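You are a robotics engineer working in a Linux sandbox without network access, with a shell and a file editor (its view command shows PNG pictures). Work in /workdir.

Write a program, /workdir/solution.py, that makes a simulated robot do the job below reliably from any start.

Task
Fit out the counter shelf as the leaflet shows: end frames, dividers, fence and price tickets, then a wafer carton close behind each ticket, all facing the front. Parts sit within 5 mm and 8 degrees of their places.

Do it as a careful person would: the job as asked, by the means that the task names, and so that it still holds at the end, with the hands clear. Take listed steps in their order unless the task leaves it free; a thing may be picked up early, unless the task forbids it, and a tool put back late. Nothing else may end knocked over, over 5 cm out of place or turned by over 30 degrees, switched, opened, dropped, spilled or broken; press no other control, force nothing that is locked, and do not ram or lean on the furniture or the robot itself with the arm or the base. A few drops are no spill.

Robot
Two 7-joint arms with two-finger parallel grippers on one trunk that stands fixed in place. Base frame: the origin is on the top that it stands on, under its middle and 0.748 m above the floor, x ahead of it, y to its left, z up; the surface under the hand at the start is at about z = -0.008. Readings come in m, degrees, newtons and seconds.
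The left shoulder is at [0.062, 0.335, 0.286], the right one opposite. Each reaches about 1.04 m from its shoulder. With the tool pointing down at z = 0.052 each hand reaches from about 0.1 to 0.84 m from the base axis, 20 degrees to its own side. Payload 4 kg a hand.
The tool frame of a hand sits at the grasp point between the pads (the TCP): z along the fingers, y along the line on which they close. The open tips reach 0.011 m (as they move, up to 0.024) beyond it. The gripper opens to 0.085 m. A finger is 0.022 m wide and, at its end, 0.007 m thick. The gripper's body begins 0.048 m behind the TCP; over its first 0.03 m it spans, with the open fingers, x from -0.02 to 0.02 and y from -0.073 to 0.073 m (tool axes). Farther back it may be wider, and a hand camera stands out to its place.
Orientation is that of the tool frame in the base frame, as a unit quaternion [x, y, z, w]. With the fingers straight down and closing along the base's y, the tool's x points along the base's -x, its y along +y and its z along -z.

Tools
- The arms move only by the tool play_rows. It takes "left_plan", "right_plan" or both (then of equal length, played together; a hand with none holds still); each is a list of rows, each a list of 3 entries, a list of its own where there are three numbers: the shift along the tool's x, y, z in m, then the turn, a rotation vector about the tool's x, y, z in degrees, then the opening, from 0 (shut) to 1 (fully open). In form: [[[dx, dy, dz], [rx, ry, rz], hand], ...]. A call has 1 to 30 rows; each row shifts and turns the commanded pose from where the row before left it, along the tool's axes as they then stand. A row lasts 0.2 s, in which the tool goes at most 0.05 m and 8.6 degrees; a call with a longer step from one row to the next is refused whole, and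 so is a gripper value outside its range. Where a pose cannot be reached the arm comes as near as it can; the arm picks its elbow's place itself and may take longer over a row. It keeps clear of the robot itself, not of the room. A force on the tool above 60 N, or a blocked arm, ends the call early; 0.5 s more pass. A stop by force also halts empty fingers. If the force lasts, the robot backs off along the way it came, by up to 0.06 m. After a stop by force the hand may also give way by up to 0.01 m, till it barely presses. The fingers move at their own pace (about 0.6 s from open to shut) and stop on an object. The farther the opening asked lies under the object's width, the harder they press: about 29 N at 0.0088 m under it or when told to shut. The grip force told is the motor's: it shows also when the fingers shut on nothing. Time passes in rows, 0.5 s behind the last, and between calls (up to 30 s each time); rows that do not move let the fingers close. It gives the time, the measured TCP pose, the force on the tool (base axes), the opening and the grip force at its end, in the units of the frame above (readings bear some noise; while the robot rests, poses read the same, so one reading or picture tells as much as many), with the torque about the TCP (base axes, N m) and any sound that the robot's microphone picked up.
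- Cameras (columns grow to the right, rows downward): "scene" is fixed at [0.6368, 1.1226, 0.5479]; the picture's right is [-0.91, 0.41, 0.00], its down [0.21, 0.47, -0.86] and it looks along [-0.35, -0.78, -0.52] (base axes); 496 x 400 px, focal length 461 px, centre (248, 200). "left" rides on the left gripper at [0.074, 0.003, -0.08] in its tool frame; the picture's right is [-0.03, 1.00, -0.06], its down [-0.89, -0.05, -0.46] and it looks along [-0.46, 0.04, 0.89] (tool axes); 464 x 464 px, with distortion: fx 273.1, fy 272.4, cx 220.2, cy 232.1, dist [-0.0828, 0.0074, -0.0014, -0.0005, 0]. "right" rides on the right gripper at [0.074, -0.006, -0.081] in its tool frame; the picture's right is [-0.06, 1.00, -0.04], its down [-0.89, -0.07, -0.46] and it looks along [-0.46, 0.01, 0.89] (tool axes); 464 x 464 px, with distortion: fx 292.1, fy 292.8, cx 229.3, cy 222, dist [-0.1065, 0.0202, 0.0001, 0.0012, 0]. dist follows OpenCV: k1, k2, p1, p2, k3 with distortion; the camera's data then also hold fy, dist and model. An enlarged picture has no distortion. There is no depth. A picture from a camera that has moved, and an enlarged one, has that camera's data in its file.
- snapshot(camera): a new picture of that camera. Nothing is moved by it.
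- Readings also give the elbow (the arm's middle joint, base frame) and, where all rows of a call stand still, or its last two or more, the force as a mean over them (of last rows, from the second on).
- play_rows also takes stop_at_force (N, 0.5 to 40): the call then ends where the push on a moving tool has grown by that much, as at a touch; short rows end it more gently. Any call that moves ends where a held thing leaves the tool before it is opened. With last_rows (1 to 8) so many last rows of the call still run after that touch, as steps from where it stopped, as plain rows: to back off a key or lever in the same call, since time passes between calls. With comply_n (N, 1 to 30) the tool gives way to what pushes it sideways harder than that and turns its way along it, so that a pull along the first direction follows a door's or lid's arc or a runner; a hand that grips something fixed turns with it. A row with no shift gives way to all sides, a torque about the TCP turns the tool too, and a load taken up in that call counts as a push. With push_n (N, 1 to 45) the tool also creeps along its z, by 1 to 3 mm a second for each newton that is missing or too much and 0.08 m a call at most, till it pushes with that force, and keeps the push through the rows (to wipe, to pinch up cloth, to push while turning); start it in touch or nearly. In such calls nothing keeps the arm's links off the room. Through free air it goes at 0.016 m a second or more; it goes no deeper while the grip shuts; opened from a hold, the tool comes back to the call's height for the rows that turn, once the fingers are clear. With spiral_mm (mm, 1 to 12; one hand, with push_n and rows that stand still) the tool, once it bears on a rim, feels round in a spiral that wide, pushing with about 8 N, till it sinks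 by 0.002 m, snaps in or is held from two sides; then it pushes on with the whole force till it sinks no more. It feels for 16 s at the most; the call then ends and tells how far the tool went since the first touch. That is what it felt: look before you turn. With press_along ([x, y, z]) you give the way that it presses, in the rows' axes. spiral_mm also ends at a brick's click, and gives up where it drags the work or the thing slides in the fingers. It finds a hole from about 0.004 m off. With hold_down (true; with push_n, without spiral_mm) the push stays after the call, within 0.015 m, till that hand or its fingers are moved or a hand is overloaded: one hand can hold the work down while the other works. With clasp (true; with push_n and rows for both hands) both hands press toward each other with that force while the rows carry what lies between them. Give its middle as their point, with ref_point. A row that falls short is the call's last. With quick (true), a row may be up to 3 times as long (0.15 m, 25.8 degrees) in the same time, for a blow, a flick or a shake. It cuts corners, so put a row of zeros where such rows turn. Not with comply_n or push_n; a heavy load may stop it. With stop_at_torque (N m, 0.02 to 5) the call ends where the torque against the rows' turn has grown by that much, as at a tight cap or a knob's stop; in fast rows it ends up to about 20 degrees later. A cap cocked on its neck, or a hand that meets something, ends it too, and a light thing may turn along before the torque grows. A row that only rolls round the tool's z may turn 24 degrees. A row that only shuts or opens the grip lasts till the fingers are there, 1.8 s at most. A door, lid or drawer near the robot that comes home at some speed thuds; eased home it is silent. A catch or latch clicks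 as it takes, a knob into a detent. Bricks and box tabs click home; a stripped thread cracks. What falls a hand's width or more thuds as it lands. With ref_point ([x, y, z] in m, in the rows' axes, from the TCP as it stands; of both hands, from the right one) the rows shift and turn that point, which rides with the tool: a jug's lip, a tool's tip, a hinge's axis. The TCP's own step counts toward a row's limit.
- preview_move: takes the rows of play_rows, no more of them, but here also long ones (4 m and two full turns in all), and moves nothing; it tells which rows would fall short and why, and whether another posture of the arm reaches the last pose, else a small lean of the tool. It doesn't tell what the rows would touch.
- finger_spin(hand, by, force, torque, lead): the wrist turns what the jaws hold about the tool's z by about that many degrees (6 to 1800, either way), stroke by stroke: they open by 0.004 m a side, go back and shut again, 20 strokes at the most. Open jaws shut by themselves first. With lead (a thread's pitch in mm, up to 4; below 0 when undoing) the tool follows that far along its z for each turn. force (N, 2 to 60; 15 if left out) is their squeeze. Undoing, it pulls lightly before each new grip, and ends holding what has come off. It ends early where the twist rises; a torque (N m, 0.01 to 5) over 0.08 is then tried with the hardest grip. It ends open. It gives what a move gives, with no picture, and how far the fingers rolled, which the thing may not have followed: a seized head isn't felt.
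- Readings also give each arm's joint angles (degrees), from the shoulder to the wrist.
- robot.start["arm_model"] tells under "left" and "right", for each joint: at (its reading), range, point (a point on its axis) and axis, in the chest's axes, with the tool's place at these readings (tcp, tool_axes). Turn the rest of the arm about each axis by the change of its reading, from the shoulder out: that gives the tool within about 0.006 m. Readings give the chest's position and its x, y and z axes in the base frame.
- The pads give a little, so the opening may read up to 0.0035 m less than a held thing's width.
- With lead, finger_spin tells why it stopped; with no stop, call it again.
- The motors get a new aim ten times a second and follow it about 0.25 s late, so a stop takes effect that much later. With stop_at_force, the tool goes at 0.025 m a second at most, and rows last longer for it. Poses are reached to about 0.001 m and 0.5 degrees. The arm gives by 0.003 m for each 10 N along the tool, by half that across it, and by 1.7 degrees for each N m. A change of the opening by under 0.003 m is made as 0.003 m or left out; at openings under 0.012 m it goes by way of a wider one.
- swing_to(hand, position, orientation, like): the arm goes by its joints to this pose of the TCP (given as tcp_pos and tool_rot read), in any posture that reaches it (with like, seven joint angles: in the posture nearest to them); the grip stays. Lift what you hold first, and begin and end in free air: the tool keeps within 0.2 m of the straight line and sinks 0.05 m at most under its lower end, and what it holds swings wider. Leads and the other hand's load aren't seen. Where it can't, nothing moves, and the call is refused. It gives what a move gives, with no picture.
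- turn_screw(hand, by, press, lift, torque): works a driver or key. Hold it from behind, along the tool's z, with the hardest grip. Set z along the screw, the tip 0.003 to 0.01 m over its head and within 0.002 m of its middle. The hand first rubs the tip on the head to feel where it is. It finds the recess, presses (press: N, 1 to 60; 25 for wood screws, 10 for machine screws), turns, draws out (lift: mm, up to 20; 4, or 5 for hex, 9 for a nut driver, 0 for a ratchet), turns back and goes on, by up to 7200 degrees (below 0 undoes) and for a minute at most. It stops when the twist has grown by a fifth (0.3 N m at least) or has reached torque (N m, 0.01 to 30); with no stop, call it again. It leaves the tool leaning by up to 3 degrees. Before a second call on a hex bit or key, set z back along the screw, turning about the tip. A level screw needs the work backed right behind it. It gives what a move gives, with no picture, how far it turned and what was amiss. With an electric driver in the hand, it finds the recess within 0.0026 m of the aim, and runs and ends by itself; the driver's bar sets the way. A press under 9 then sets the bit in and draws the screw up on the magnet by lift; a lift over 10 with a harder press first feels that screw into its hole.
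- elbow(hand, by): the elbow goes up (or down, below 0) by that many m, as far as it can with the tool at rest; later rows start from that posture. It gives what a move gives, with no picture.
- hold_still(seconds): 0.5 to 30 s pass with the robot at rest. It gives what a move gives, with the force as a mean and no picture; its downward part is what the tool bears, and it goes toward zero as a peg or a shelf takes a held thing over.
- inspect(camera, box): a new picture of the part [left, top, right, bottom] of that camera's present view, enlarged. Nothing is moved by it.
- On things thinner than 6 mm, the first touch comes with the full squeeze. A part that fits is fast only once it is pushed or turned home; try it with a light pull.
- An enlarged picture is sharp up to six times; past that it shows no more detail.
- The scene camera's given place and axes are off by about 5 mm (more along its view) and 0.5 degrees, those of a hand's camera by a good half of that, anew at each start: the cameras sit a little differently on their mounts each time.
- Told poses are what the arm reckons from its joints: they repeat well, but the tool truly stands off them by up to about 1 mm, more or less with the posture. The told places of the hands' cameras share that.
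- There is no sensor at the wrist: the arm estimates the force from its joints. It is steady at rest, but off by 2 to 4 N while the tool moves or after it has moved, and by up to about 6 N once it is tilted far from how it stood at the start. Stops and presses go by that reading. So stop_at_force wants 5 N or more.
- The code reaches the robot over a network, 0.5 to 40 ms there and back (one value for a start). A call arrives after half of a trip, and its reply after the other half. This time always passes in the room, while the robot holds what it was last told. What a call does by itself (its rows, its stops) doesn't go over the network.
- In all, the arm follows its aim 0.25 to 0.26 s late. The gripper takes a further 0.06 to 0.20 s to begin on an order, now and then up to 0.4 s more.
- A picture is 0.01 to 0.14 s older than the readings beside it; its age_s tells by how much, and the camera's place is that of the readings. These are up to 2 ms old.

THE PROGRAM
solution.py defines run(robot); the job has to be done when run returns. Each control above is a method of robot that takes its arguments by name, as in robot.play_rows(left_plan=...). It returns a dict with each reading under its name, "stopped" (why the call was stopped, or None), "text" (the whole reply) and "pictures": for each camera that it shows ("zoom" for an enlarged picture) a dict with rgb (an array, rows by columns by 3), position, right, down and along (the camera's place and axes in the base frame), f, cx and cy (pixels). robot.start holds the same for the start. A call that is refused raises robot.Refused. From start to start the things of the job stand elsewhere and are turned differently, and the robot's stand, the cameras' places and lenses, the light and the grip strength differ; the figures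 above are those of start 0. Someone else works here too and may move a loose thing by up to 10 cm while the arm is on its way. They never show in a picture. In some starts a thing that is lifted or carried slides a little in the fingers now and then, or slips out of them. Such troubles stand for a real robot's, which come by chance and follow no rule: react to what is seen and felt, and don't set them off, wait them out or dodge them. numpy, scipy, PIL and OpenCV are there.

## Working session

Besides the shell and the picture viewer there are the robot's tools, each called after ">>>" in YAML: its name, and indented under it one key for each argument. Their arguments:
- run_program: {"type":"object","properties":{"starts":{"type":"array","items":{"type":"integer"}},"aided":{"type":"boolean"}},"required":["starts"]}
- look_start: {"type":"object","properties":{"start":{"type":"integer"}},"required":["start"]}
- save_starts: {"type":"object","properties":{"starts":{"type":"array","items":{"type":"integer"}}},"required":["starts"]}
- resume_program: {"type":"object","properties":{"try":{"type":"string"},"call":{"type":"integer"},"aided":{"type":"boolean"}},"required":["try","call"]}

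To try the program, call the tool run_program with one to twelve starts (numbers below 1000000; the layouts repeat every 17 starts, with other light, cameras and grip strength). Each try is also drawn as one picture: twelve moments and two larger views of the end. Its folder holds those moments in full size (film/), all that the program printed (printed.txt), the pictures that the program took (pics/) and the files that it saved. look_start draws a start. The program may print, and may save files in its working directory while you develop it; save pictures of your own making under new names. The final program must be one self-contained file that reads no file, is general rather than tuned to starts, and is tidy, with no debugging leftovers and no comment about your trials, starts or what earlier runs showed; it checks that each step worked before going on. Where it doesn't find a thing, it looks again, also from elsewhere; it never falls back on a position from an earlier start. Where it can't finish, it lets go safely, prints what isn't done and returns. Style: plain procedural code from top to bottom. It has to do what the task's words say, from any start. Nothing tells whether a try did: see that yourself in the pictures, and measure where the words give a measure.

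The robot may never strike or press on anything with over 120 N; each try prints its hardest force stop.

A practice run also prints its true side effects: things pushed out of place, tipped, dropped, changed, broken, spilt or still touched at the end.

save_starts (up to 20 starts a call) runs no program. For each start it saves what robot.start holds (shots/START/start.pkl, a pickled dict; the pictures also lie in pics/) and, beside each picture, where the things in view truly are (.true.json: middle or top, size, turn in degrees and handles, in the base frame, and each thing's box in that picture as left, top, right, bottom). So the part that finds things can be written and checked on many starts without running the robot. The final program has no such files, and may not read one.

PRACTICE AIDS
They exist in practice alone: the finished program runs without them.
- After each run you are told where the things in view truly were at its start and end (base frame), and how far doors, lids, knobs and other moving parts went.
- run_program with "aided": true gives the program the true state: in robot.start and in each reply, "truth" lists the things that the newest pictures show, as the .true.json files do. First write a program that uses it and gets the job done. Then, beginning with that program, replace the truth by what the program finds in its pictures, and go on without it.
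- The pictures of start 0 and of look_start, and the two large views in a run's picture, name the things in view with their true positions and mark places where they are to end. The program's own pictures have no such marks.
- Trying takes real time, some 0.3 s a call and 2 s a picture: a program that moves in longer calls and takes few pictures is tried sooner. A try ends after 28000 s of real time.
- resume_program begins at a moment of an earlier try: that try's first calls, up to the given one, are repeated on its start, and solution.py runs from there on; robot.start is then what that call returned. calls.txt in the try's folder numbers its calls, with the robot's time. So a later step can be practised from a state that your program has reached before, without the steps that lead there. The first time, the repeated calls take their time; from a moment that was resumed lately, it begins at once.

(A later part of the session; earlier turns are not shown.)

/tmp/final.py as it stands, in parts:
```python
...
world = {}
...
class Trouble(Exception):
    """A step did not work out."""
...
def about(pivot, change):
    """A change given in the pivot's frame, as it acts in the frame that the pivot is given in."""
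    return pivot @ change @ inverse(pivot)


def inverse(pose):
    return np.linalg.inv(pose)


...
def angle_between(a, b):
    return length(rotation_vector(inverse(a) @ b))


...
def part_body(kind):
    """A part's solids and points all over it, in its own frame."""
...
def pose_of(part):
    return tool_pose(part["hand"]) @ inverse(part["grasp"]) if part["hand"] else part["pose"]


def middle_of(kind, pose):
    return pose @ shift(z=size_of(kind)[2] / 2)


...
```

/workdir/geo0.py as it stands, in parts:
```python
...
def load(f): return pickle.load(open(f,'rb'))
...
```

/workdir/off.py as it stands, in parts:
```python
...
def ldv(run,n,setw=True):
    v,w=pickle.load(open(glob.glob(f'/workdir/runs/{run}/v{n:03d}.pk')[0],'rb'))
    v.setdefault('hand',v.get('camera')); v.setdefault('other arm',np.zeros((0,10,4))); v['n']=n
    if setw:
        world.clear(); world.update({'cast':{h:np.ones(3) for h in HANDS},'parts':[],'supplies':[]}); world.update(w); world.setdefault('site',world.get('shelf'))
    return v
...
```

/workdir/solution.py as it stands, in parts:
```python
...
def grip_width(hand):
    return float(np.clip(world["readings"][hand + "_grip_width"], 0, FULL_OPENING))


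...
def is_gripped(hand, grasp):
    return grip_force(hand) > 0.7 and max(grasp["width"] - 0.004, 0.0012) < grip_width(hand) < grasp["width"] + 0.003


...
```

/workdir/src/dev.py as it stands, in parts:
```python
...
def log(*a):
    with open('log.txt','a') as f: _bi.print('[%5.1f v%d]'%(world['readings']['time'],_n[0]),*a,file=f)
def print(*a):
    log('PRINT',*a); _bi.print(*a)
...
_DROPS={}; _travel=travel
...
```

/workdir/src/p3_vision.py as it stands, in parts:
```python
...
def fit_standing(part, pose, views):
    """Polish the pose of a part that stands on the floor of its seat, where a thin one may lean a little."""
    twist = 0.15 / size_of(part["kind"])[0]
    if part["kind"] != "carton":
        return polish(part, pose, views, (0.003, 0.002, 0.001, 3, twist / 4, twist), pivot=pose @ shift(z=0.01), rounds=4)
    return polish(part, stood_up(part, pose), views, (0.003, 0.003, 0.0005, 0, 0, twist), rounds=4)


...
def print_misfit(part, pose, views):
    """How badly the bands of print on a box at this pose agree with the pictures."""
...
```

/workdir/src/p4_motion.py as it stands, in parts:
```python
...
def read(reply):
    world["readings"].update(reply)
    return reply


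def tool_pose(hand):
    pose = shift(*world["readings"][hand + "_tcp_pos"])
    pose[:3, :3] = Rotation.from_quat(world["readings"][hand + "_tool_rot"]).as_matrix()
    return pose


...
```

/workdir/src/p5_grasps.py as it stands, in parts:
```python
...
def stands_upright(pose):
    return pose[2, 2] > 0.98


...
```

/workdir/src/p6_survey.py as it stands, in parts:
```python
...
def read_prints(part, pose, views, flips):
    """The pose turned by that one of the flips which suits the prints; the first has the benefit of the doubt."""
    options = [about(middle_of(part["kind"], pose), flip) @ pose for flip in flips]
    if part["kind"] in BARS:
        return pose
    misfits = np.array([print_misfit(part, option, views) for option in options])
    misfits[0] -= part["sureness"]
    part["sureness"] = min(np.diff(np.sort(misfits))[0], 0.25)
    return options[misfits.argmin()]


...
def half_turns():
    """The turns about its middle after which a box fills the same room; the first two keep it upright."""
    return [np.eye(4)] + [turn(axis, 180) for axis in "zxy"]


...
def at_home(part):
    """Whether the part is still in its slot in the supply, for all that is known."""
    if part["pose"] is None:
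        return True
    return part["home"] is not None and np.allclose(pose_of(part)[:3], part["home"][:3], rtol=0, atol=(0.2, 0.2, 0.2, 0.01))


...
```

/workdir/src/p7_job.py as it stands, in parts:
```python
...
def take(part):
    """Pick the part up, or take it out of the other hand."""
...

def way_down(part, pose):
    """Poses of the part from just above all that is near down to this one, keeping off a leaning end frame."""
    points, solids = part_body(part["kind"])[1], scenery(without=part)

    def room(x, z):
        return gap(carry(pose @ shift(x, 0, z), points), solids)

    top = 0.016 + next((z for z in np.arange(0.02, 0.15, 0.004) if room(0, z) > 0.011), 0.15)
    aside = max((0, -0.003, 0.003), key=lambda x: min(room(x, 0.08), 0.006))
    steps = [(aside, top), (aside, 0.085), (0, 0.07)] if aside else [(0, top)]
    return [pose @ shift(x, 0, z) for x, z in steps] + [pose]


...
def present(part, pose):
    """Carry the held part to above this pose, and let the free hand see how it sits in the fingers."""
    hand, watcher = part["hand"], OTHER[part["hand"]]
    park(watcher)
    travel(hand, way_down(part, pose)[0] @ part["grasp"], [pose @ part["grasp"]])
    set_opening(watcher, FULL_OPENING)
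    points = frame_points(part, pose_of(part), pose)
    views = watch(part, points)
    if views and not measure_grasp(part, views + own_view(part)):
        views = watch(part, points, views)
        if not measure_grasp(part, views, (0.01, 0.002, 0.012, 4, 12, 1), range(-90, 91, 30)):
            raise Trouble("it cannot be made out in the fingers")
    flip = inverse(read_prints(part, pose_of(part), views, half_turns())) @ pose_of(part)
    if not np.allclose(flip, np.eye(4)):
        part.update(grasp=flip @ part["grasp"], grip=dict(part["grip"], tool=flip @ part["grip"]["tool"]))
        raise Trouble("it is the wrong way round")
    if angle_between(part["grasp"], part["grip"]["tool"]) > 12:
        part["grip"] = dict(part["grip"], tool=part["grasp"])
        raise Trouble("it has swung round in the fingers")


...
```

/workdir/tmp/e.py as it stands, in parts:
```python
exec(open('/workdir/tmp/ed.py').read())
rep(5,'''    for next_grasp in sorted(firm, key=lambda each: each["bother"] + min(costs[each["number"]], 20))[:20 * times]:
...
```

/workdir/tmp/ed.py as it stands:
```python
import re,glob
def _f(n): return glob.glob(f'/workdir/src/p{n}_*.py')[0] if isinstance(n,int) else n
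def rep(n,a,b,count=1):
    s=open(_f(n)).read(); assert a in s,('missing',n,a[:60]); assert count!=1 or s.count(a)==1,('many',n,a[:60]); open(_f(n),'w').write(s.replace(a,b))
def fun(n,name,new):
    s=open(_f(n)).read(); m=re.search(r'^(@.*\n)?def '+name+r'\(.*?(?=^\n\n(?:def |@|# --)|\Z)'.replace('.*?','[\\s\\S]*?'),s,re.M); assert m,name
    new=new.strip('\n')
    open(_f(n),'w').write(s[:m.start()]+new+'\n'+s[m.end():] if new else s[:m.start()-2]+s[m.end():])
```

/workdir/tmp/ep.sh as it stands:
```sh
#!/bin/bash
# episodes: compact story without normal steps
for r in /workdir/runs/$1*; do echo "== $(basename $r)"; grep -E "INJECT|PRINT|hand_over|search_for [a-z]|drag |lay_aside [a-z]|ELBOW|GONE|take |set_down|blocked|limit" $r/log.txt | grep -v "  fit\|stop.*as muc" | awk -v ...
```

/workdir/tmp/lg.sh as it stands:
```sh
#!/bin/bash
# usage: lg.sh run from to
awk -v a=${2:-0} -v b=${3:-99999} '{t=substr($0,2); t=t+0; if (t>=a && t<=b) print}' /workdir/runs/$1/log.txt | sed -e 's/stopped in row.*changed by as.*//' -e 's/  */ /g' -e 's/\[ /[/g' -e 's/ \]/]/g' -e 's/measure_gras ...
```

>>> run_program:
  starts: [2017,2018,2019,2020,2021,2022]
  aided: true

```text
start 2017: the program ran to its end; ended at 2505 s after 1828 calls; force stops 0; side effects: wj wafers green is still touched; picture: runs/034_start2017/film.png
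truly, at the start (base frame, m): counter shelf middle [0.313, 0.338, 0.066], turned -123.0 degrees; wire fence middle [0.503, 0.63, 0.026], turned -36.0 degrees; tall end frame middle [0.542, 0.488, 0.046], turned -126.0 degrees; tall end frame middle [0.496, 0.521, 0.046], turned -126.0 degrees; low wire divider middle [0.448, 0.555, 0.027], turned -126.0 degrees; low wire divider middle [0.402, 0.588, 0.027], turned -126.0 degrees; low wire divider middle [0.357, 0.621, 0.027], turned -126.0 degrees; red price ticket middle [0.065, 0.206, 0.021], turned 52.0 degrees; raspberry wafer carton middle [0.194, 0.105, 0.056], turned 52.0 degrees; yellow price ticket middle [0.098, 0.18, 0.021], turned 52.0 degrees; honey wafer carton middle [0.142, 0.039, 0.056], turned 52.0 degrees; green price ticket middle [0.013, 0.14, 0.021], turned -128.0 degrees; pandan wafer carton middle [0.146, 0.143, 0.056], turned 52.0 degrees; purple price ticket middle [0.046, 0.114, 0.021], turned 52.0 degrees; taro wafer carton middle [0.094, 0.076, 0.056], turned 52.0 degrees; counter shelf leaflet middle [0.518, 0.051, 0.127], turned -114.0 degrees
truly, at the end (base frame, m): counter shelf middle [0.313, 0.338, 0.066], turned -123.0 degrees; wire fence middle [0.269, 0.366, 0.05], turned 57.0 degrees; tall end frame middle [0.405, 0.449, 0.07], turned 147.0 degrees; tall end frame middle [0.248, 0.206, 0.07], turned 147.0 degrees; low wire divider middle [0.367, 0.39, 0.051], turned 147.0 degrees; low wire divider middle [0.327, 0.329, 0.051], turned -33.0 degrees; low wire divider middle [0.288, 0.267, 0.051], turned 147.0 degrees; red price ticket middle [0.305, 0.474, 0.025], turned -123.0 degrees; raspberry wafer carton middle [0.348, 0.447, 0.081], turned -123.0 degrees; yellow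 price ticket middle [0.265, 0.411, 0.025], turned -123.0 degrees; honey wafer carton middle [0.31, 0.384, 0.081], turned -123.0 degrees; green price ticket middle [0.225, 0.351, 0.025], turned -123.0 degrees; pandan wafer carton middle [0.27, 0.323, 0.168], turned -123.0 degrees; purple price ticket middle [0.186, 0.289, 0.025], turned -123.0 degrees; taro wafer carton middle [0.401, 0.412, 0.081], turned -123.0 degrees; delivery insert middle [0.108, 0.119, 0.004], turned -128.0 degrees
^^^^^^^^^^^^^^^^^^^^^^^^^^^^^^
RuntimeError: dev time limit

start 2018: the program ran to its end; ended at 2502 s after 1836 calls; force stops 0; side effects: wj wafers yellow is still touched; picture: runs/034_start2018/film.png
truly, at the start (base frame, m): counter shelf middle [0.374, 0.317, 0.063], turned -144.0 degrees; wire fence middle [0.66, 0.546, 0.022], turned -53.0 degrees; tall end frame middle [0.655, 0.397, 0.042], turned -143.0 degrees; tall end frame middle [0.621, 0.443, 0.042], turned -143.0 degrees; low wire divider middle [0.584, 0.491, 0.023], turned -143.0 degrees; low wire divider middle [0.55, 0.536, 0.023], turned -143.0 degrees; low wire divider middle [0.516, 0.582, 0.023], turned -143.0 degrees; red price ticket middle [0.064, 0.161, 0.017], turned 38.0 degrees; raspberry wafer carton middle [0.14, 0.064, 0.053], turned 38.0 degrees; yellow price ticket middle [0.131, 0.214, 0.017], turned -142.0 degrees; honey wafer carton middle [0.169, 0.165, 0.053], turned 38.0 degrees; green price ticket middle [0.105, 0.247, 0.017], turned 38.0 degrees; pandan wafer carton middle [0.102, 0.113, 0.053], turned -142.0 degrees; purple price ticket middle [0.038, 0.194, 0.017], turned -142.0 degrees; taro wafer carton middle [0.207, 0.117, 0.053], turned -142.0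 degrees; counter shelf leaflet middle [0.631, 0.053, 0.123], turned -154.0 degrees
truly, at the end (base frame, m): counter shelf middle [0.374, 0.317, 0.063], turned -144.0 degrees; wire fence middle [0.343, 0.36, 0.046], turned -144.0 degrees; tall end frame middle [0.501, 0.388, 0.067], turned 126.0 degrees; tall end frame middle [0.263, 0.216, 0.067], turned 126.0 degrees; low wire divider middle [0.385, 0.304, 0.048], turned 126.0 degrees; low wire divider middle [0.323, 0.259, 0.048], turned 126.0 degrees; low wire divider middle [0.445, 0.347, 0.048], turned 126.0 degrees; red price ticket middle [0.416, 0.447, 0.021], turned -144.0 degrees; raspberry wafer carton middle [0.446, 0.405, 0.078], turned -144.0 degrees; yellow price ticket middle [0.356, 0.405, 0.021], turned -144.0 degrees; honey wafer carton middle [0.386, 0.361, 0.078], turned -144.0 degrees; green price ticket middle [0.297, 0.362, 0.021], turned -144.0 degrees; pandan wafer carton middle [0.428, 0.31, 0.078], turned 41.0 degrees; purple price ticket middle [0.237, 0.318, 0.021], turned -145.0 degrees; taro wafer carton middle [0.206, 0.119, 0.053], turned -142.0 degrees; drilled block middle [0.6, 0.506, -0.001], turned -143.0 degrees
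^^^^^^^^^^^^^^^^^^^^^^^^^^^^^^
RuntimeError: dev time limit

start 2019: the program ran to its end; ended at 2151 s after 1597 calls; force stops 0; side effects: none; picture: runs/034_start2019/film.png
truly, at the start (base frame, m): counter shelf middle [0.401, 0.351, 0.07], turned -140.0 degrees; wire fence middle [0.68, 0.581, 0.03], turned -46.0 degrees; tall end frame middle [0.694, 0.436, 0.05], turned -136.0 degrees; tall end frame middle [0.655, 0.476, 0.05], turned -136.0 degrees; low wire divider middle [0.614, 0.518, 0.031], turned -136.0 degrees; low wire divider middle [0.575, 0.558, 0.031], turned -136.0 degrees; low wire divider middle [0.536, 0.598, 0.031], turned -136.0 degrees; red price ticket middle [0.165, 0.246, 0.026], turned -135.0 degrees; raspberry wafer carton middle [0.15, 0.144, 0.06], turned -135.0 degrees; yellow price ticket middle [0.077, 0.216, 0.026], turned 46.0 degrees; honey wafer carton middle [0.251, 0.161, 0.06], turned 44.0 degrees; green price ticket middle [0.136, 0.275, 0.026], turned 45.0 degrees; pandan wafer carton middle [0.193, 0.102, 0.06], turned 45.0 degrees; purple price ticket middle [0.107, 0.187, 0.026], turned -135.0 degrees; taro wafer carton middle [0.208, 0.204, 0.06], turned 47.0 degrees; counter shelf leaflet middle [0.618, 0.094, 0.131], turned -135.0 degrees
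truly, at the end (base frame, m): counter shelf middle [0.399, 0.349, 0.07], turned -139.0 degrees; wire fence middle [0.366, 0.389, 0.054], turned 41.0 degrees; tall end frame middle [0.303, 0.244, 0.074], turned 131.0 degrees; tall end frame middle [0.518, 0.429, 0.074], turned 131.0 degrees; low wire divider middle [0.464, 0.383, 0.055], turned 131.0 degrees; low wire divider middle [0.409, 0.336, 0.055], turned 131.0 degrees; low wire divider middle [0.356, 0.29, 0.055], turned 131.0 degrees; red price ticket middle [0.278, 0.222, 0.014], turned -45.0 degrees; raspberry wafer carton middle [0.465, 0.442, 0.084], turned -139.0 degrees; yellow price ticket middle [0.375, 0.434, 0.029], turned -139.0 degrees; honey wafer carton middle [0.409, 0.394, 0.084], turned -140.0 degrees; green price ticket middle [0.32, 0.387, 0.029], turned -139.0 degrees; pandan wafer carton middle [0.355, 0.347, 0.084], turned -139.0 degrees; purple price ticket middle [0.265, 0.34, 0.029], turned -139.0 degrees; taro wafer carton middle [0.299, 0.3, 0.084], turned -140.0 degrees

start 2020: the program ran to its end; ended at 2501 s after 1834 calls; force stops 0; side effects: none; picture: runs/034_start2020/film.png
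truly, at the start (base frame, m): counter shelf middle [0.395, 0.342, 0.071], turned -135.0 degrees; wire fence middle [0.643, 0.612, 0.03], turned -43.0 degrees; tall end frame middle [0.664, 0.465, 0.05], turned -133.0 degrees; tall end frame middle [0.622, 0.503, 0.05], turned -133.0 degrees; low wire divider middle [0.579, 0.544, 0.032], turned -133.0 degrees; low wire divider middle [0.537, 0.583, 0.032], turned -133.0 degrees; low wire divider middle [0.496, 0.621, 0.032], turned -133.0 degrees; red price ticket middle [0.141, 0.266, 0.026], turned 40.0 degrees; raspberry wafer carton middle [0.142, 0.132, 0.061], turned 40.0 degrees; yellow price ticket middle [0.168, 0.234, 0.026], turned -140.0 degrees; honey wafer carton middle [0.182, 0.085, 0.061], turned 40.0 degrees; green price ticket middle [0.103, 0.179, 0.026], turned 39.0 degrees; pandan wafer carton middle [0.207, 0.187, 0.061], turned 40.0 degrees; purple price ticket middle [0.076, 0.212, 0.026], turned -140.0 degrees; taro wafer carton middle [0.246, 0.14, 0.061], turned -141.0 degrees; counter shelf leaflet middle [0.596, 0.025, 0.131], turned -131.0 degrees
truly, at the end (base frame, m): counter shelf middle [0.391, 0.344, 0.071], turned -133.0 degrees; wire fence middle [0.352, 0.38, 0.055], turned -133.0 degrees; tall end frame middle [0.505, 0.442, 0.075], turned 137.0 degrees; tall end frame middle [0.303, 0.225, 0.075], turned 137.0 degrees; low wire divider middle [0.404, 0.333, 0.056], turned 137.0 degrees; low wire divider middle [0.452, 0.385, 0.056], turned -43.0 degrees; low wire divider middle [0.353, 0.278, 0.056], turned 137.0 degrees; red price ticket middle [0.407, 0.48, 0.03], turned -133.0 degrees; raspberry wafer carton middle [0.445, 0.443, 0.086], turned -133.0 degrees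; yellow price ticket middle [0.356, 0.426, 0.03], turned 47.0 degrees; honey wafer carton middle [0.394, 0.39, 0.086], turned -133.0 degrees; green price ticket middle [0.306, 0.372, 0.03], turned -133.0 degrees; pandan wafer carton middle [0.344, 0.336, 0.086], turned -133.0 degrees; purple price ticket middle [0.257, 0.319, 0.03], turned -133.0 degrees; taro wafer carton middle [0.245, 0.142, 0.061], turned -139.0 degrees; counter shelf leaflet middle [0.596, 0.025, 0.131], turned -131.0 degrees
^^^^^^^^^^^^^^^^^^^^^^^^^^^^^^
RuntimeError: dev time limit

start 2021: the program ran to its end; ended at 2506 s after 1859 calls; force stops 0; side effects: none; picture: runs/034_start2021/film.png
truly, at the start (base frame, m): counter shelf middle [0.314, 0.343, 0.074], turned -133.0 degrees; wire fence middle [0.61, 0.575, 0.03], turned -54.0 degrees; tall end frame middle [0.602, 0.416, 0.052], turned -144.0 degrees; tall end frame middle [0.567, 0.464, 0.052], turned -144.0 degrees; low wire divider middle [0.529, 0.515, 0.032], turned -144.0 degrees; low wire divider middle [0.493, 0.564, 0.032], turned -144.0 degrees; low wire divider middle [0.457, 0.613, 0.032], turned -144.0 degrees; red price ticket middle [0.011, 0.153, 0.026], turned 50.0 degrees; raspberry wafer carton middle [0.206, 0.11, 0.064], turned 50.0 degrees; yellow price ticket middle [0.046, 0.124, 0.026], turned 50.0 degrees; honey wafer carton middle [0.155, 0.152, 0.064], turned 50.0 degrees; green price ticket middle [0.105, 0.194, 0.026], turned -130.0 degrees; pandan wafer carton middle [0.148, 0.039, 0.064], turned 50.0 degrees; purple price ticket middle [0.07, 0.223, 0.026], turned -130.0 degrees; taro wafer carton middle [0.097, 0.081, 0.064], turned 50.0 degrees; counter shelf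 leaflet middle [0.551, 0.045, 0.129], turned -138.0 degrees
truly, at the end (base frame, m): counter shelf middle [0.314, 0.343, 0.074], turned -133.0 degrees; wire fence middle [0.273, 0.38, 0.056], turned 47.0 degrees; tall end frame middle [0.28, 0.252, 0.06], turned 128.0 degrees; tall end frame middle [0.437, 0.449, 0.078], turned 137.0 degrees; low wire divider middle [0.38, 0.387, 0.058], turned 137.0 degrees; low wire divider middle [0.275, 0.273, 0.058], turned -43.0 degrees; low wire divider middle [0.328, 0.33, 0.058], turned 137.0 degrees; red price ticket middle [0.331, 0.489, 0.03], turned -133.0 degrees; raspberry wafer carton middle [0.372, 0.452, 0.09], turned -132.0 degrees; yellow price ticket middle [0.277, 0.431, 0.03], turned -133.0 degrees; honey wafer carton middle [0.421, 0.405, 0.09], turned -133.0 degrees; green price ticket middle [0.211, 0.251, 0.039], turned -109.0 degrees; pandan wafer carton middle [0.136, 0.016, 0.064], turned 53.0 degrees; purple price ticket middle [0.17, 0.315, 0.03], turned -133.0 degrees; taro wafer carton middle [0.368, 0.347, 0.09], turned -133.0 degrees; drilled block middle [0.549, 0.53, 0.005], turned -144.0 degrees
^^^^^^^^^^^^^^^^^^^^^^^^^^^^^^
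RuntimeError: dev time limit

start 2022: the program ran to its end; ended at 2522 s after 1759 calls; force stops 0; side effects: wj wafers green is still touched; picture: runs/034_start2022/film.png
truly, at the start (base frame, m): counter shelf middle [0.296, 0.336, 0.077], turned -136.0 degrees; wire fence middle [0.596, 0.578, 0.033], turned -39.0 degrees; tall end frame middle [0.63, 0.421, 0.055], turned -129.0 degrees; tall end frame middle [0.582, 0.46, 0.055], turned -129.0 degrees; low wire divider middle [0.532, 0.501, 0.034], turned -129.0 degrees; low wire divider middle [0.484, 0.539, 0.034], turned -129.0 degrees; low wire divider middle [0.437, 0.578, 0.034], turned -129.0 degrees; red price ticket middle [0.061, 0.211, 0.028], turned 48.0 degrees; raspberry wafer carton middle [0.084, 0.068, 0.066], turned 49.0 degrees; yellow price ticket middle [0.096, 0.181, 0.028], turned -132.0 degrees; honey wafer carton middle [0.145, 0.137, 0.066], turned 47.0 degrees; pandan wafer carton middle [0.134, 0.024, 0.066], turned -132.0 degrees; purple price ticket middle [0.035, 0.112, 0.028], turned -132.0 degrees; taro wafer carton middle [0.195, 0.093, 0.066], turned 48.0 degrees; drilled block middle [0.549, 0.52, 0.008], turned -129.0 degrees; counter shelf leaflet middle [0.583, 0.092, 0.131], turned -132.0 degrees
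truly, at the end (base frame, m): counter shelf middle [0.296, 0.336, 0.077], turned -136.0 degrees; wire fence middle [0.257, 0.376, 0.059], turned 44.0 degrees; tall end frame middle [0.194, 0.21, 0.081], turned 134.0 degrees; tall end frame middle [0.42, 0.432, 0.081], turned 134.0 degrees; low wire divider middle [0.366, 0.378, 0.061], turned 134.0 degrees; low wire divider middle [0.31, 0.324, 0.061], turned 134.0 degrees; low wire divider middle [0.251, 0.266, 0.061], turned 134.0 degrees; red price ticket middle [0.32, 0.483, 0.032], turned -136.0 degrees; raspberry wafer carton middle [0.359, 0.441, 0.093], turned -135.0 degrees; yellow price ticket middle [0.263, 0.426, 0.032], turned -136.0 degrees; honey wafer carton middle [0.305, 0.387, 0.093], turned -135.0 degrees; green price ticket middle [0.206, 0.37, 0.032], turned -136.0 degrees; pandan wafer carton middle [0.173, 0.18, 0.256], turned 60.0 degrees; purple price ticket middle [0.237, 0.352, 0.041], turned -116.0 degrees; taro wafer carton middle [0.195, 0.094, 0.066], turned 49.0 degrees; delivery insert middle [0.103, 0.113, 0.009], turned -131.0 degrees
^^^^^^^^^^^^^^^^^^^^^^^^^^^^^^
RuntimeError: dev time limit
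```

```bash
cd /workdir; cat src/p[0-9]_*.py > solution.py; bash tmp/ep.sh 034 | cut -c1-420
```

```text
== 034_start2017
E E D tk D;sd D L
282v53 DROP;!SLIP;srch;tk D;ho D L;tk D L;sd D R;D D pC tk gC;sd gC R
583v107 DROP;sd gC R;!it cannot be made out in the fing;!SLIP;srch;tk gC;ho gC R;tk gC R;ho gC L;tk gC L;ho gC R;tk gC R;sd gC L;pT tk gT;sd gT R
1241v180 DROP;!SLIP;srch;tk gT;ho gT R;tk gT R;ho gT L;tk gT L;sd gT R;tk rT;sd rT L
1504v207 DROP;!SLIP;srch;tk rT;!the fingers did not get hold of i;tk rT;drag rT;!no hand could get at it.;tk rT;!the fingers did not get hold of i;tk rT;drag rT;!no hand could get at it.;tk rT;ho rT R;tk rT R;ho rT L;tk rT L;sd rT R;yT tk fence;sd fence L
2069v257 DROP;!SLIP;srch;fence rC tk yC;sd yC L
2275v289 DROP;!SLIP;srch;tk yC;ho yC R;tk yC R;sd yC L;gC  sd(part, poses; File "solution.py", line 1849, in; if world;RuntimeError: dev time limit;
== 034_start2018
E E !the L hand did not arrive (the he;!SLIP;srch;tk E;ho E L;tk E L;ho E R;tk E R;sd E L;tk D;!the L hand was stopped (the held ;!SLIP;srch;tk D;sd D L
524v72 DROP;!SLIP;srch;D D tk gC;sd gC R
706v100 DROP;!SLIP;srch;tk gC;ho gC R;!it cannot be made out in the fing;ho gC R;tk gC R;sd gC L;yC tk pT;sd pT R
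1139v150 DROP;!SLIP;srch;tk pT;ho pT R;tk pT R;sd pT L;!it is the wrong way round.;ho pT L;tk pT L;sd pT R;!it is the wrong way round.;ho pT R;tk pT R;sd pT L;gT tk rT;sd rT L
1653v192 DROP;!SLIP;srch;tk rT;ho rT R;tk rT R;sd rT L;tk rT;ho rT L;tk rT L;ho rT R;tk rT R;sd rT L;yT tk fence;sd fence L
2152v244 DROP;!SLIP;srch;fence tk rC;sd rC L
2304v263 DROP;!SLIP;srch;rC yC  sd(part, poses; File "solution.py", line 1860, in; if world;RuntimeError: dev time limit;
== 034_start2019
E E tk D;sd D L
254v44 DROP;!SLIP;srch;D D tk rC;sd rC R
410v72 DROP;sd rC R;!the R hand has no clear way.;!SLIP;srch;rC tk pC;sd pC R
642v106 DROP;!SLIP;srch;pC tk pT;sd pT R
862v136 DROP;!SLIP;srch;pT gT tk rT;sd rT L
1031v164 DROP;!SLIP;srch;tk rT;ho rT R;tk rT R;!no hand could get at it.;ho rT R;tk rT R;!no hand could get at it.;ho rT R;tk rT R;!no hand could get at it.;ho rT R;tk rT R;!no hand could get at it.;ho rT R;tk rT R;!no hand could get at it.;ho rT R;tk rT R;!no hand could get at it.;ho rT R;tk rT R;!no hand could get at it.;lay_aside rT R;stop R lay_aside short;yT tk fence;sd fence L
1721v214 DROP;!SLIP;srch;tk fence;ho fence L;tk fence L;sd fence R;rC yC gC pC PRINT Not done: rT.;
== 034_start2020
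E E tk D;sd D L
237v44 DROP;!SLIP;srch;tk D;ho D L;!the L hand did not arrive (the he;!SLIP;srch;tk D;ho D L;tk D L;sd D R;D D D rC gC tk pT;sd pT R
797v136 DROP;!SLIP;srch;tk pT;ho pT R;tk pT R;ho pT L;tk pT L;sd pT R;tk pT;ho pT L;tk pT L;ho pT R;tk pT R;sd pT L;gT rT rT tk yT;sd yT L
1451v213 DROP;!SLIP;srch;tk yT;ho yT L;tk yT L;sd yT R;!it does not go in.;sd yT R;tk fence;sd fence L
1799v259 DROP;!SLIP;srch;tk fence;ho fence L;tk fence L;sd fence R;rC tk yC;sd yC L
2101v295 DROP;!SLIP;srch;yC tk gC;!it is not where it was.;srch;gC gC tk pC; if world;RuntimeError: dev time limit;
== 034_start2021
E E D D tk D;sd D L
320v62 DROP;!SLIP;srch;tk D;!the fingers did not get hold of i;tk D;ho D L;tk D L;sd D R;tk pC;sd pC L
537v89 DROP;!SLIP;srch;pC !it does not go in.;sd pC L;!it does not go in.;sd pC L;!it does not go in.;sd pC L;!it has swung round in the fingers;sd pC L;!it has swung round in the fingers;sd pC L;!it does not go in.;sd pC L;!it has swung round in the fingers;lay_aside pC L;tk yC;sd yC R
970v189 DROP;!SLIP;srch;tk yC;drag yC;!no hand could get at it.;tk yC;ho yC R;tk yC R;sd yC L;pT pT tk gT;sd gT R
1547v262 DROP;!SLIP;srch;tk gT;!the fingers did not get hold of i;tk gT;srch;tk pC;ho pC R;tk pC R;sd pC L;!no hand could get at it.;tk gT;!the fingers did not get hold of i;tk gT;drag gT;!no hand could get at it.;tk rT;!it is not where it was.;tk rT;!it does not come along.;rT yT tk fence;sd fence L
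2273v347 DROP;!SLIP;srch;tk fence;ho fence L;tk fence L;sd fence R;rC tk yC; if world;RuntimeError: dev time limit;
== 034_start2022
E E D D tk D;sd D L
319v62 DROP;!SLIP;srch;D !the L hand did not arrive (the he;!SLIP;srch;D tk rC;sd rC R
516v91 DROP;!SLIP;srch;rC yC tk pT;sd pT L
767v134 DROP;!SLIP;srch;tk pT;drag pT;!no hand could get at it.;srch;tk pT;drag pT;!no hand could get at it.;srch;tk pT;drag pT;!no hand could get at it.;gT gT rT tk yT;sd yT L
1284v198 DROP;!SLIP;srch;tk yT;drag yT;!no hand could get at it.;tk yT;yC !no hand could get at it.;tk yT;!the fingers did not get hold of i;tk yT;drag yT;!no hand could get at it.;tk yT;ho yT R;tk yT R;sd yT L;tk yT;ho yT L;tk yT L;ho yT R;tk yT R;sd yT L;tk fence;sd fence L
1899v267 DROP;!SLIP;srch;fence rC yC tk gC;sd gC L
2166v312 DROP;!SLIP;srch;gC !it does not go in.;sd gC R;!it has swung round in the fingers;sd gC R;!the R hand has no clear way.;sd gC R;!it is the wrong way round.;ho gC R;tk gC R;ho gC L; ho(part, meeting); File "solution.py", line 1871, in; if world;RuntimeError: dev time limit;
```

```bash
cd /workdir; bash tmp/lg.sh 034_start2019 1100 1200 | grep -v "m 0\.[0-4]" | cut -c1-130 | head -14; echo; bash tmp/lg.sh 034_start2020 1480 1780 | grep -v "m 0\.[0-4]\|stop\|rim\|drift" | cut -c1-130 | awk 'NR<14 || !/fit mg/'
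```

```text
[1106.5 v174] fit take m 0.85 s 0.79 [-0.2 0. 0.3] [-0. 0. 0.] TRUE [0.5 -1.4 -0.5] yaw 0 tilt 90/90
[1114.9 v174] took right [61. 0. -0.] depth 0.0 w 0.0555/0.0557 43.0
[1114.9 v174] hand_over red ticket right [74. 59. 194.]
[1153.4 v177] fit mg m 0.50 s 0.73 [1. 14.6 -8.1] [-3.7 1.1 -0.7] TRUE [-0.8 -18.9 -11.8] yaw 0 tilt 78/41
[1153.4 v177] fit mg m 1.00 s 0.69 [0.3 2.9 4.5] [-3.5 -0.1 1.] TRUE [-0.7 0.2 -0.6] yaw 0 tilt 78/79
[1153.4 v177] fit mg m 1.00 s 0.68 [0.2 -3.2 7.9] [26.3 0. 1.] TRUE [-0.5 0.4 -0.1] yaw 0 tilt 78/79
[1153.4 v177] fit mg m 0.55 s 0.68 [-0.3 -27.7 -1.] [-3.6 0.2 -1.1] TRUE [-0.4 17.1 10.6] yaw 0 tilt 78/139
[1153.4 v177] take red ticket right
[1153.4 v177] PRINT The red ticket: no hand could get at it.
[1153.4 v177] hand_over red ticket right [76. 51. 194.]

[1480.3 v219] fit fs:search_for m 0.72 s 1.00 [-1.9 0.3 1.3] [0.3 -0.6 -0.6] TRUE [-0.8 -0.2 9.8] yaw 0 tilt 29/1
[1480.3 v219] examine yellow ticket 
[1508.4 v222] fit examine m 0.82 s 1.00 [-0.7 2.2 -2.1] [-6.1 -0.8 0.9] TRUE [-1.2 5.8 -0.3] yaw 179 tilt 29/149
[1508.4 v222] take yellow ticket 
[1516.6 v223] fit take m 0.56 s 1.00 [-0.1 0.2 0.1] [-0.2 0.3 0.1] TRUE [-1. 5.5 -0.4] yaw -179 tilt 29/148
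[1523.9 v223] took left [52. -9. 11.] depth 0.017 w 0.0029/0.0028 18.8
[1523.9 v223] hand_over yellow ticket left [-67. 34. 213.]
[1562.0 v226] fit mg m 0.70 s 0.35 [5.7 -3.1 -24.6] [6.9 -0.6 0.6] TRUE [12.9 4.1 4.2] yaw -179 tilt 81/169
[1562.0 v226] fit mg m 0.64 s 0.44 [9.3 -0. -9.] [0.3 -30.7 0.2] TRUE [5.3 0.5 -4.4] yaw -179 tilt 81/171
[1562.0 v226] fit mg m 1.00 s 0.54 [8.8 -0.2 -3.6] [-0.5 28.2 0.1] TRUE [-0.1 0.7 0.9] yaw -179 tilt 81/100
[1562.0 v226] fit mg m 1.00 s 0.53 [-0.7 -0.2 -0.8] [-0.4 -1. -0.1] TRUE [0.2 0.7 0.8] yaw -179 tilt 81/99
[1562.0 v226] fit mg m 0.71 s 0.63 [-13.4 -0.2 2.3] [-0.3 -31. 0.] TRUE [0.3 0.8 -5.6] yaw -178 tilt 81/99
[1562.0 v226] fit mg m 0.77 s 0.44 [-10.1 -0.6 -8.] [-1. 28.8 -0.6] TRUE [-5.9 1.2 -4.8] yaw 0 tilt 81/9
[1562.0 v226] take yellow ticket left
[1587.4 v226] ELBOW right [0.3607, -0.2471, 0.568] [0.3131, -0.1971, 0.5951] [-0.2 -0.2 -0.1] None
[1590.8 v227] fit take m 1.00 s 0.38 [-0.3 -0.3 0.] [0. -0. 0.1] TRUE [0.6 1. 0.8] yaw -178 tilt 81/99
[1599.9 v227] took right [-91. 71. -0.] depth 0.013 w 0.0029/0.0028 19.2
[1599.9 v227] set_down yellow ticket right [-37. -51. 8.]
[1646.1 v230] SHELF GONE 2
[1646.1 v230] fit fs:stands_as_before m 0.93 s 0.30 [-5.6 2.7 0.3] [-5.1 -0.2 0.7] TRUE [-0.2 0.3 -1.2] yaw -179 tilt 4/3
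[1646.1 v230] fit fs:stands_as_before m 0.91 s 0.56 [-1.5 -0.7 -0.8] [-1.8 -0. 1.] TRUE [-1.7 -0.3 -0.1] yaw 0 tilt 0/1
[1729.5 v250] PRINT The yellow ticket: it does not go in.
[1729.5 v250] set_down yellow ticket right [-37. -51. 8.]
[1749.4 v258] fit fs:set_down m 0.94 s 0.80 [0.1 0. 0.7] [0.9 0.5 0.1] TRUE [0.6 0.2 0.5] yaw 179 tilt 180/1
[1749.4 v258] slide 0
[1771.7 v258] slid 0.0002
[1771.7 v258] take fence 
```

```bash
cd /workdir; cat > tmp/chk6.py <<'EOF'
import re
exec(open('/workdir/off.py').read())
np.set_printoptions(precision=2)
def mis(part,pose,views):
    m=np.array([print_misfit(part,about(middle_of(part['kind'],pose),f)@pose,views) for f in half_turns()]); return m[1:]-m[0]
R={'ticket':[],'carton':[]}
for r in sorted(glob.glob('/workdir/runs/031*')):
    n=len(glob.glob(r+'/v*.pk')); views=[ldv(r[14:],k) for k in range(n-3,n+1)]; part_body.cache_clear()
    world['parts']=pickle.load(open(r+'/end.pk','rb'))['parts']
    for p in world['parts']:
        if p['kind'] in R: R[p['kind']].append(mis(p,p['pose'],views))
for k in R: print('review',k,len(R[k]),np.percentile(R[k],[0,10,50],axis=0).T.tolist().__class__(np.percentile(R[k],[0,10,50],axis=0).T))
R={'ticket':[],'carton':[]}
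for r in sorted(glob.glob('/workdir/runs/02[7-9]*')+glob.glob('/workdir/runs/03[04]*')):
    L=open(r+'/log.txt').read().split('\n')
    for i,l in enumerate(L):
        m=re.search(r'\] examine (\w+) (ticket|carton)',l); f=m and re.search(r'v(\d+)\] +fit examine +m (\S+).*yaw (\S+) tilt (\d+)/(\d+)',L[i+1])
        if f and float(f[2])>0.6 and int(f[4])<10 and int(f[5])<10 and abs(int(f[3]))<10:
            try: views=[ldv(r[14:],k) for k in range(int(re.search(r'v(\d+)',l)[1])+1,int(f[1])+1)]
            except Exception: continue
            part_body.cache_clear(); p=next(p for p in world['parts'] if p['kind']==m[2] and p['colour']==m[1])
            if not at_home(p): R[m[2]].append(mis(p,fit_standing(p,p['pose'],views)[0],views))
for k in R: print('examine',k,len(R[k]),list(np.percentile(R[k],[0,10,50],axis=0).T) if R[k] else '')
for ns in (range(214,220),range(220,223),range(224,227),[228]):
    views=[ldv('034_start2020',k) for k in ns]; w=dict(world); ldv('034_start2020',ns[-1]+1); part_body.cache_clear(); p=next(p for p in world['parts'] if p['kind']=='ticket' and p['colour']=='yellow'); print(ns,p['sureness'],mis(p,pose_of(p),views))
EOF
timeout 560 python3 tmp/chk6.py
```

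```text
review ticket 48 [array([0.01, 0.03, 0.06]), array([0.01, 0.03, 0.06]), array([-0.01,  0.  ,  0.02])]
review carton 48 [array([0.  , 0.12, 0.25]), array([0.  , 0.05, 0.09]), array([0.  , 0.08, 0.19])]
examine ticket 9 [array([-0.17,  0.14,  0.5 ]), array([-0.19,  0.14,  0.52]), array([-0.02, -0.  ,  0.11])]
examine carton 10 [array([-0.06, -0.04,  0.15]), array([-0.01, -0.  ,  0.11]), array([0.  , 0.01, 0.14])]
range(214, 220) 0.09931094345766034 [0.1  0.1  0.24]
range(220, 223) 0.25 [0.56 0.54 0.19]
range(224, 227) 0.25 [ 0.25  0.34 -0.09]
[228] 0.17003212830271325 [ 0.15  0.15 -0.08]
```

```bash
cd /workdir; cat > tmp/e1.py <<'EOF'
exec(open('/workdir/tmp/ed.py').read())
rep(7,'''    flip = inverse(read_prints(part, pose_of(part), views, half_turns())) @ pose_of(part)
    if not np.allclose(flip, np.eye(4)):
        part.update(grasp=flip @ part["grasp"], grip=dict(part["grip"], tool=flip @ part["grip"]["tool"]))
        raise Trouble("it is the wrong way round")
    if angle_between(part["grasp"], part["grip"]["tool"]) > 12:
        part["grip"] = dict(part["grip"], tool=part["grasp"])
        raise Trouble("it has swung round in the fingers")
''','''    if revise_grip(part, views):
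        raise Trouble("it sits another way round in the fingers")
''')
rep(7,'''def way_down(part, pose):''','''def revise_grip(part, views):
    """Take note if the held part has swung round, or its prints show it the other way round. Returns whether so."""
    part["grasp"] = inverse(read_prints(part, pose_of(part), views, half_turns())) @ tool_pose(part["hand"])
    turned = angle_between(part["grasp"], part["grip"]["tool"]) > 12
    if turned:
        part["grip"] = dict(part["grip"], tool=part["grasp"])
    return turned


def way_down(part, pose):''')
rep(7,'''        raise Trouble("it cannot be made out in the fingers")
    take(part)
''','''        raise Trouble("it cannot be made out in the fingers")
    revise_grip(part, views)
    take(part)
''')
rep(6,'''    part["sureness"] = min(np.diff(np.sort(misfits))[0], 0.25)
''','''    part["sureness"] = min(np.diff(np.sort(misfits))[0], 0.25 if part["hand"] or stands_upright(pose) else 0.1)
''')
EOF
python3 tmp/e1.py; bash tmp/lg.sh 034_start2021 575 700 | grep -v "m 0\.[0-4]\|drift" | cut -c1-125 | head -14; echo; bash tmp/lg.sh 034_start2022 2205 2330 | grep -v "m 0\.[0-4]\|drift" | cut -c1-125 | head -14
```

```text
[577.6 v96] examine purple carton 
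[596.5 v99] fit examine m 0.95 s 0.94 [3. -3.7 -0.7] [3.5 3. -0.7] TRUE [0.7 -1.8 -0.6] yaw 0 tilt 15/166
[596.5 v99] take purple carton 
[613.4 v100] fit take m 1.00 s 1.00 [0.7 0.5 -0.2] [-0. -0. 0.1] TRUE [-0. 1.3 0.9] yaw 0 tilt 15/14
[619.3 v100] closed in 2.3 s, under 0.6, read -2.9, F 9.5
[622.8 v100] took left [-43. -1. -14.] depth 0.02 w 0.0333/0.0304 9.2
[622.8 v100] set_down purple carton left [-40. 68. 30.]
[636.2 v102] fit mg m 0.86 s 0.61 [-0.5 0.2 0.4] [-0. 0.1 0.2] TRUE [-0.2 0.8 1.] yaw 0 tilt 1/0
[641.9 v106] fit mg m 0.95 s 0.45 [-0.6 0.5 -0.1] [0. 0.3 0.2] TRUE [0.2 0.2 1.4] yaw 0 tilt 1/0
[641.9 v106] rim [-1.5 1.1 3.] [0.1 0.3 0.2]
[645.0 v108] fit mg m 0.96 s 0.46 [0. 0.2 -0.1] [0. 0.2 0.1] TRUE [0.4 0.2 1.4] yaw 0 tilt 2/1
[645.0 v108] rim [-0.9 -0.8 3.] [-0.3 0.4 -0.2]
[648.5 v108] stop left lower short [0. -0.3 -3.3] F [1.1, -0.3, 2.7] 
[648.5 v110] fit mg m 0.98 s 0.45 [-0.5 -0. -0.2] [-0.2 0.3 0.] TRUE [0.3 -0.1 1.4] yaw 0 tilt 1/1

[2216.3 v322] fit examine m 1.00 s 1.00 [0.7 -0.5 1.1] [0.1 -0.7 0.2] TRUE [-0. 0.2 -0.2] yaw 0 tilt 0/0
[2216.3 v322] take green carton 
[2228.7 v323] fit take m 1.00 s 1.00 [0.6 -0.1 -0.5] [0. 0. 0.] TRUE [-0.6 0.3 0.2] yaw 0 tilt 0/0
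[2237.6 v323] closed in 5.2 s, under 0.8, read 0.2, F 2.6
[2240.2 v323] took right [46. -20. 0.] depth 0.02 w 0.0304/0.0306 2.6
[2240.2 v323] set_down green carton right [40. 2. 31.]
[2255.8 v325] fit mg m 0.99 s 0.30 [-2.3 0.2 1.3] [-0.2 1.5 0.1] TRUE [0.9 -0.1 -1.2] yaw 0 tilt 2/2
[2261.5 v329] fit mg m 0.90 s 0.26 [1.4 0. 4.8] [0.1 1.7 -0.] TRUE [0.8 0. -1.8] yaw 0 tilt 2/2
[2261.5 v329] rim [1.2 -0.4 6.9] [0.1 1.6 -0.2]
[2265.0 v329] stop right lower short [-0.4 -0.7 -2.9] F [-2.0, 0.1, 0.9] 
[2265.0 v331] fit mg m 0.89 s 0.26 [1.9 -0.1 3.6] [-0.1 2. -0.] TRUE [0.6 -0.1 -1.4] yaw 0 tilt 2/2
[2265.0 v331] rim [-1.1 -0.4 6.5] [-0.1 2. -0.2]
[2268.3 v333] fit mg m 0.89 s 0.25 [-0.9 0.1 4.5] [0.1 1. 0.] TRUE [1.5 -0.5 -1.4] yaw 0 tilt 1/1
[2268.3 v333] rim [-2.4 -0.4 6.5] [0.2 1.2 0.2]
```

```bash
cd /workdir; cat runs/02[5-9]*/log.txt runs/03*/log.txt | grep " took " | python3 -c "
import sys,re,collections,numpy as np
D=collections.defaultdict(list)
for l in sys.stdin:
    m=re.search(r'depth (\S+) w (\S+)/(\S+)',l); w=float(m[3]); D[(float(m[1])>0, 'thin' if w<0.006 else 'mid' if w<0.04 else 'wide')].append(round(1000*(float(m[2])-w),1))
for k,v in D.items(): v=sorted(v); print(k,len(v),v[:3],np.median(v),v[-6:])
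"
```

```text
(True, 'thin') 773 [-0.6, -0.6, -0.6] -0.2 [0.2, 0.2, 0.2, 0.3, 0.3, 0.3]
(True, 'mid') 373 [-3.2, -1.3, -0.6] -0.3 [0.0, 0.0, 0.0, 0.0, 0.0, 2.9]
(True, 'wide') 28 [-1.0, -0.8, -0.8] -0.45 [-0.2, 0.1, 0.8, 0.9, 1.3, 1.4]
(False, 'wide') 30 [-1.7, -0.9, -0.6] -0.2 [0.0, 0.0, 0.1, 0.1, 0.1, 0.3]
(False, 'mid') 27 [-1.1, -1.0, -1.0] 0.0 [1.2, 1.3, 1.3, 1.3, 1.3, 1.4]
(False, 'thin') 6 [0.1, 0.3, 0.4] 0.45 [0.1, 0.3, 0.4, 0.5, 0.6, 0.6]
```

```bash
cd /workdir; cat > tmp/e1.py <<'EOF'
exec(open('/workdir/tmp/ed.py').read())
rep(7,'< grip_width(hand) < grasp["width"] + 0.003','< grip_width(hand) < grasp["width"] + 0.002')
EOF
python3 tmp/e1.py; cat > src/x15.py <<'EOF'

import os as _os
_S=int(_os.getcwd().split('start')[-1]); _R=np.random.default_rng(_S)
def print(*a): log('PRINT',*a)
_DROPS.update({i:[_R.uniform(0.1,1.0)] for i in (5+_R.integers(4),_R.choice([0,1,3,9,10,11,12,13]))}); _LIMIT=2800
EOF
cat src/p[0-9]_*.py src/dev.py src/x15.py > solution.py; cp -r src /tmp/src_bak9
```

```text
(no output)
```

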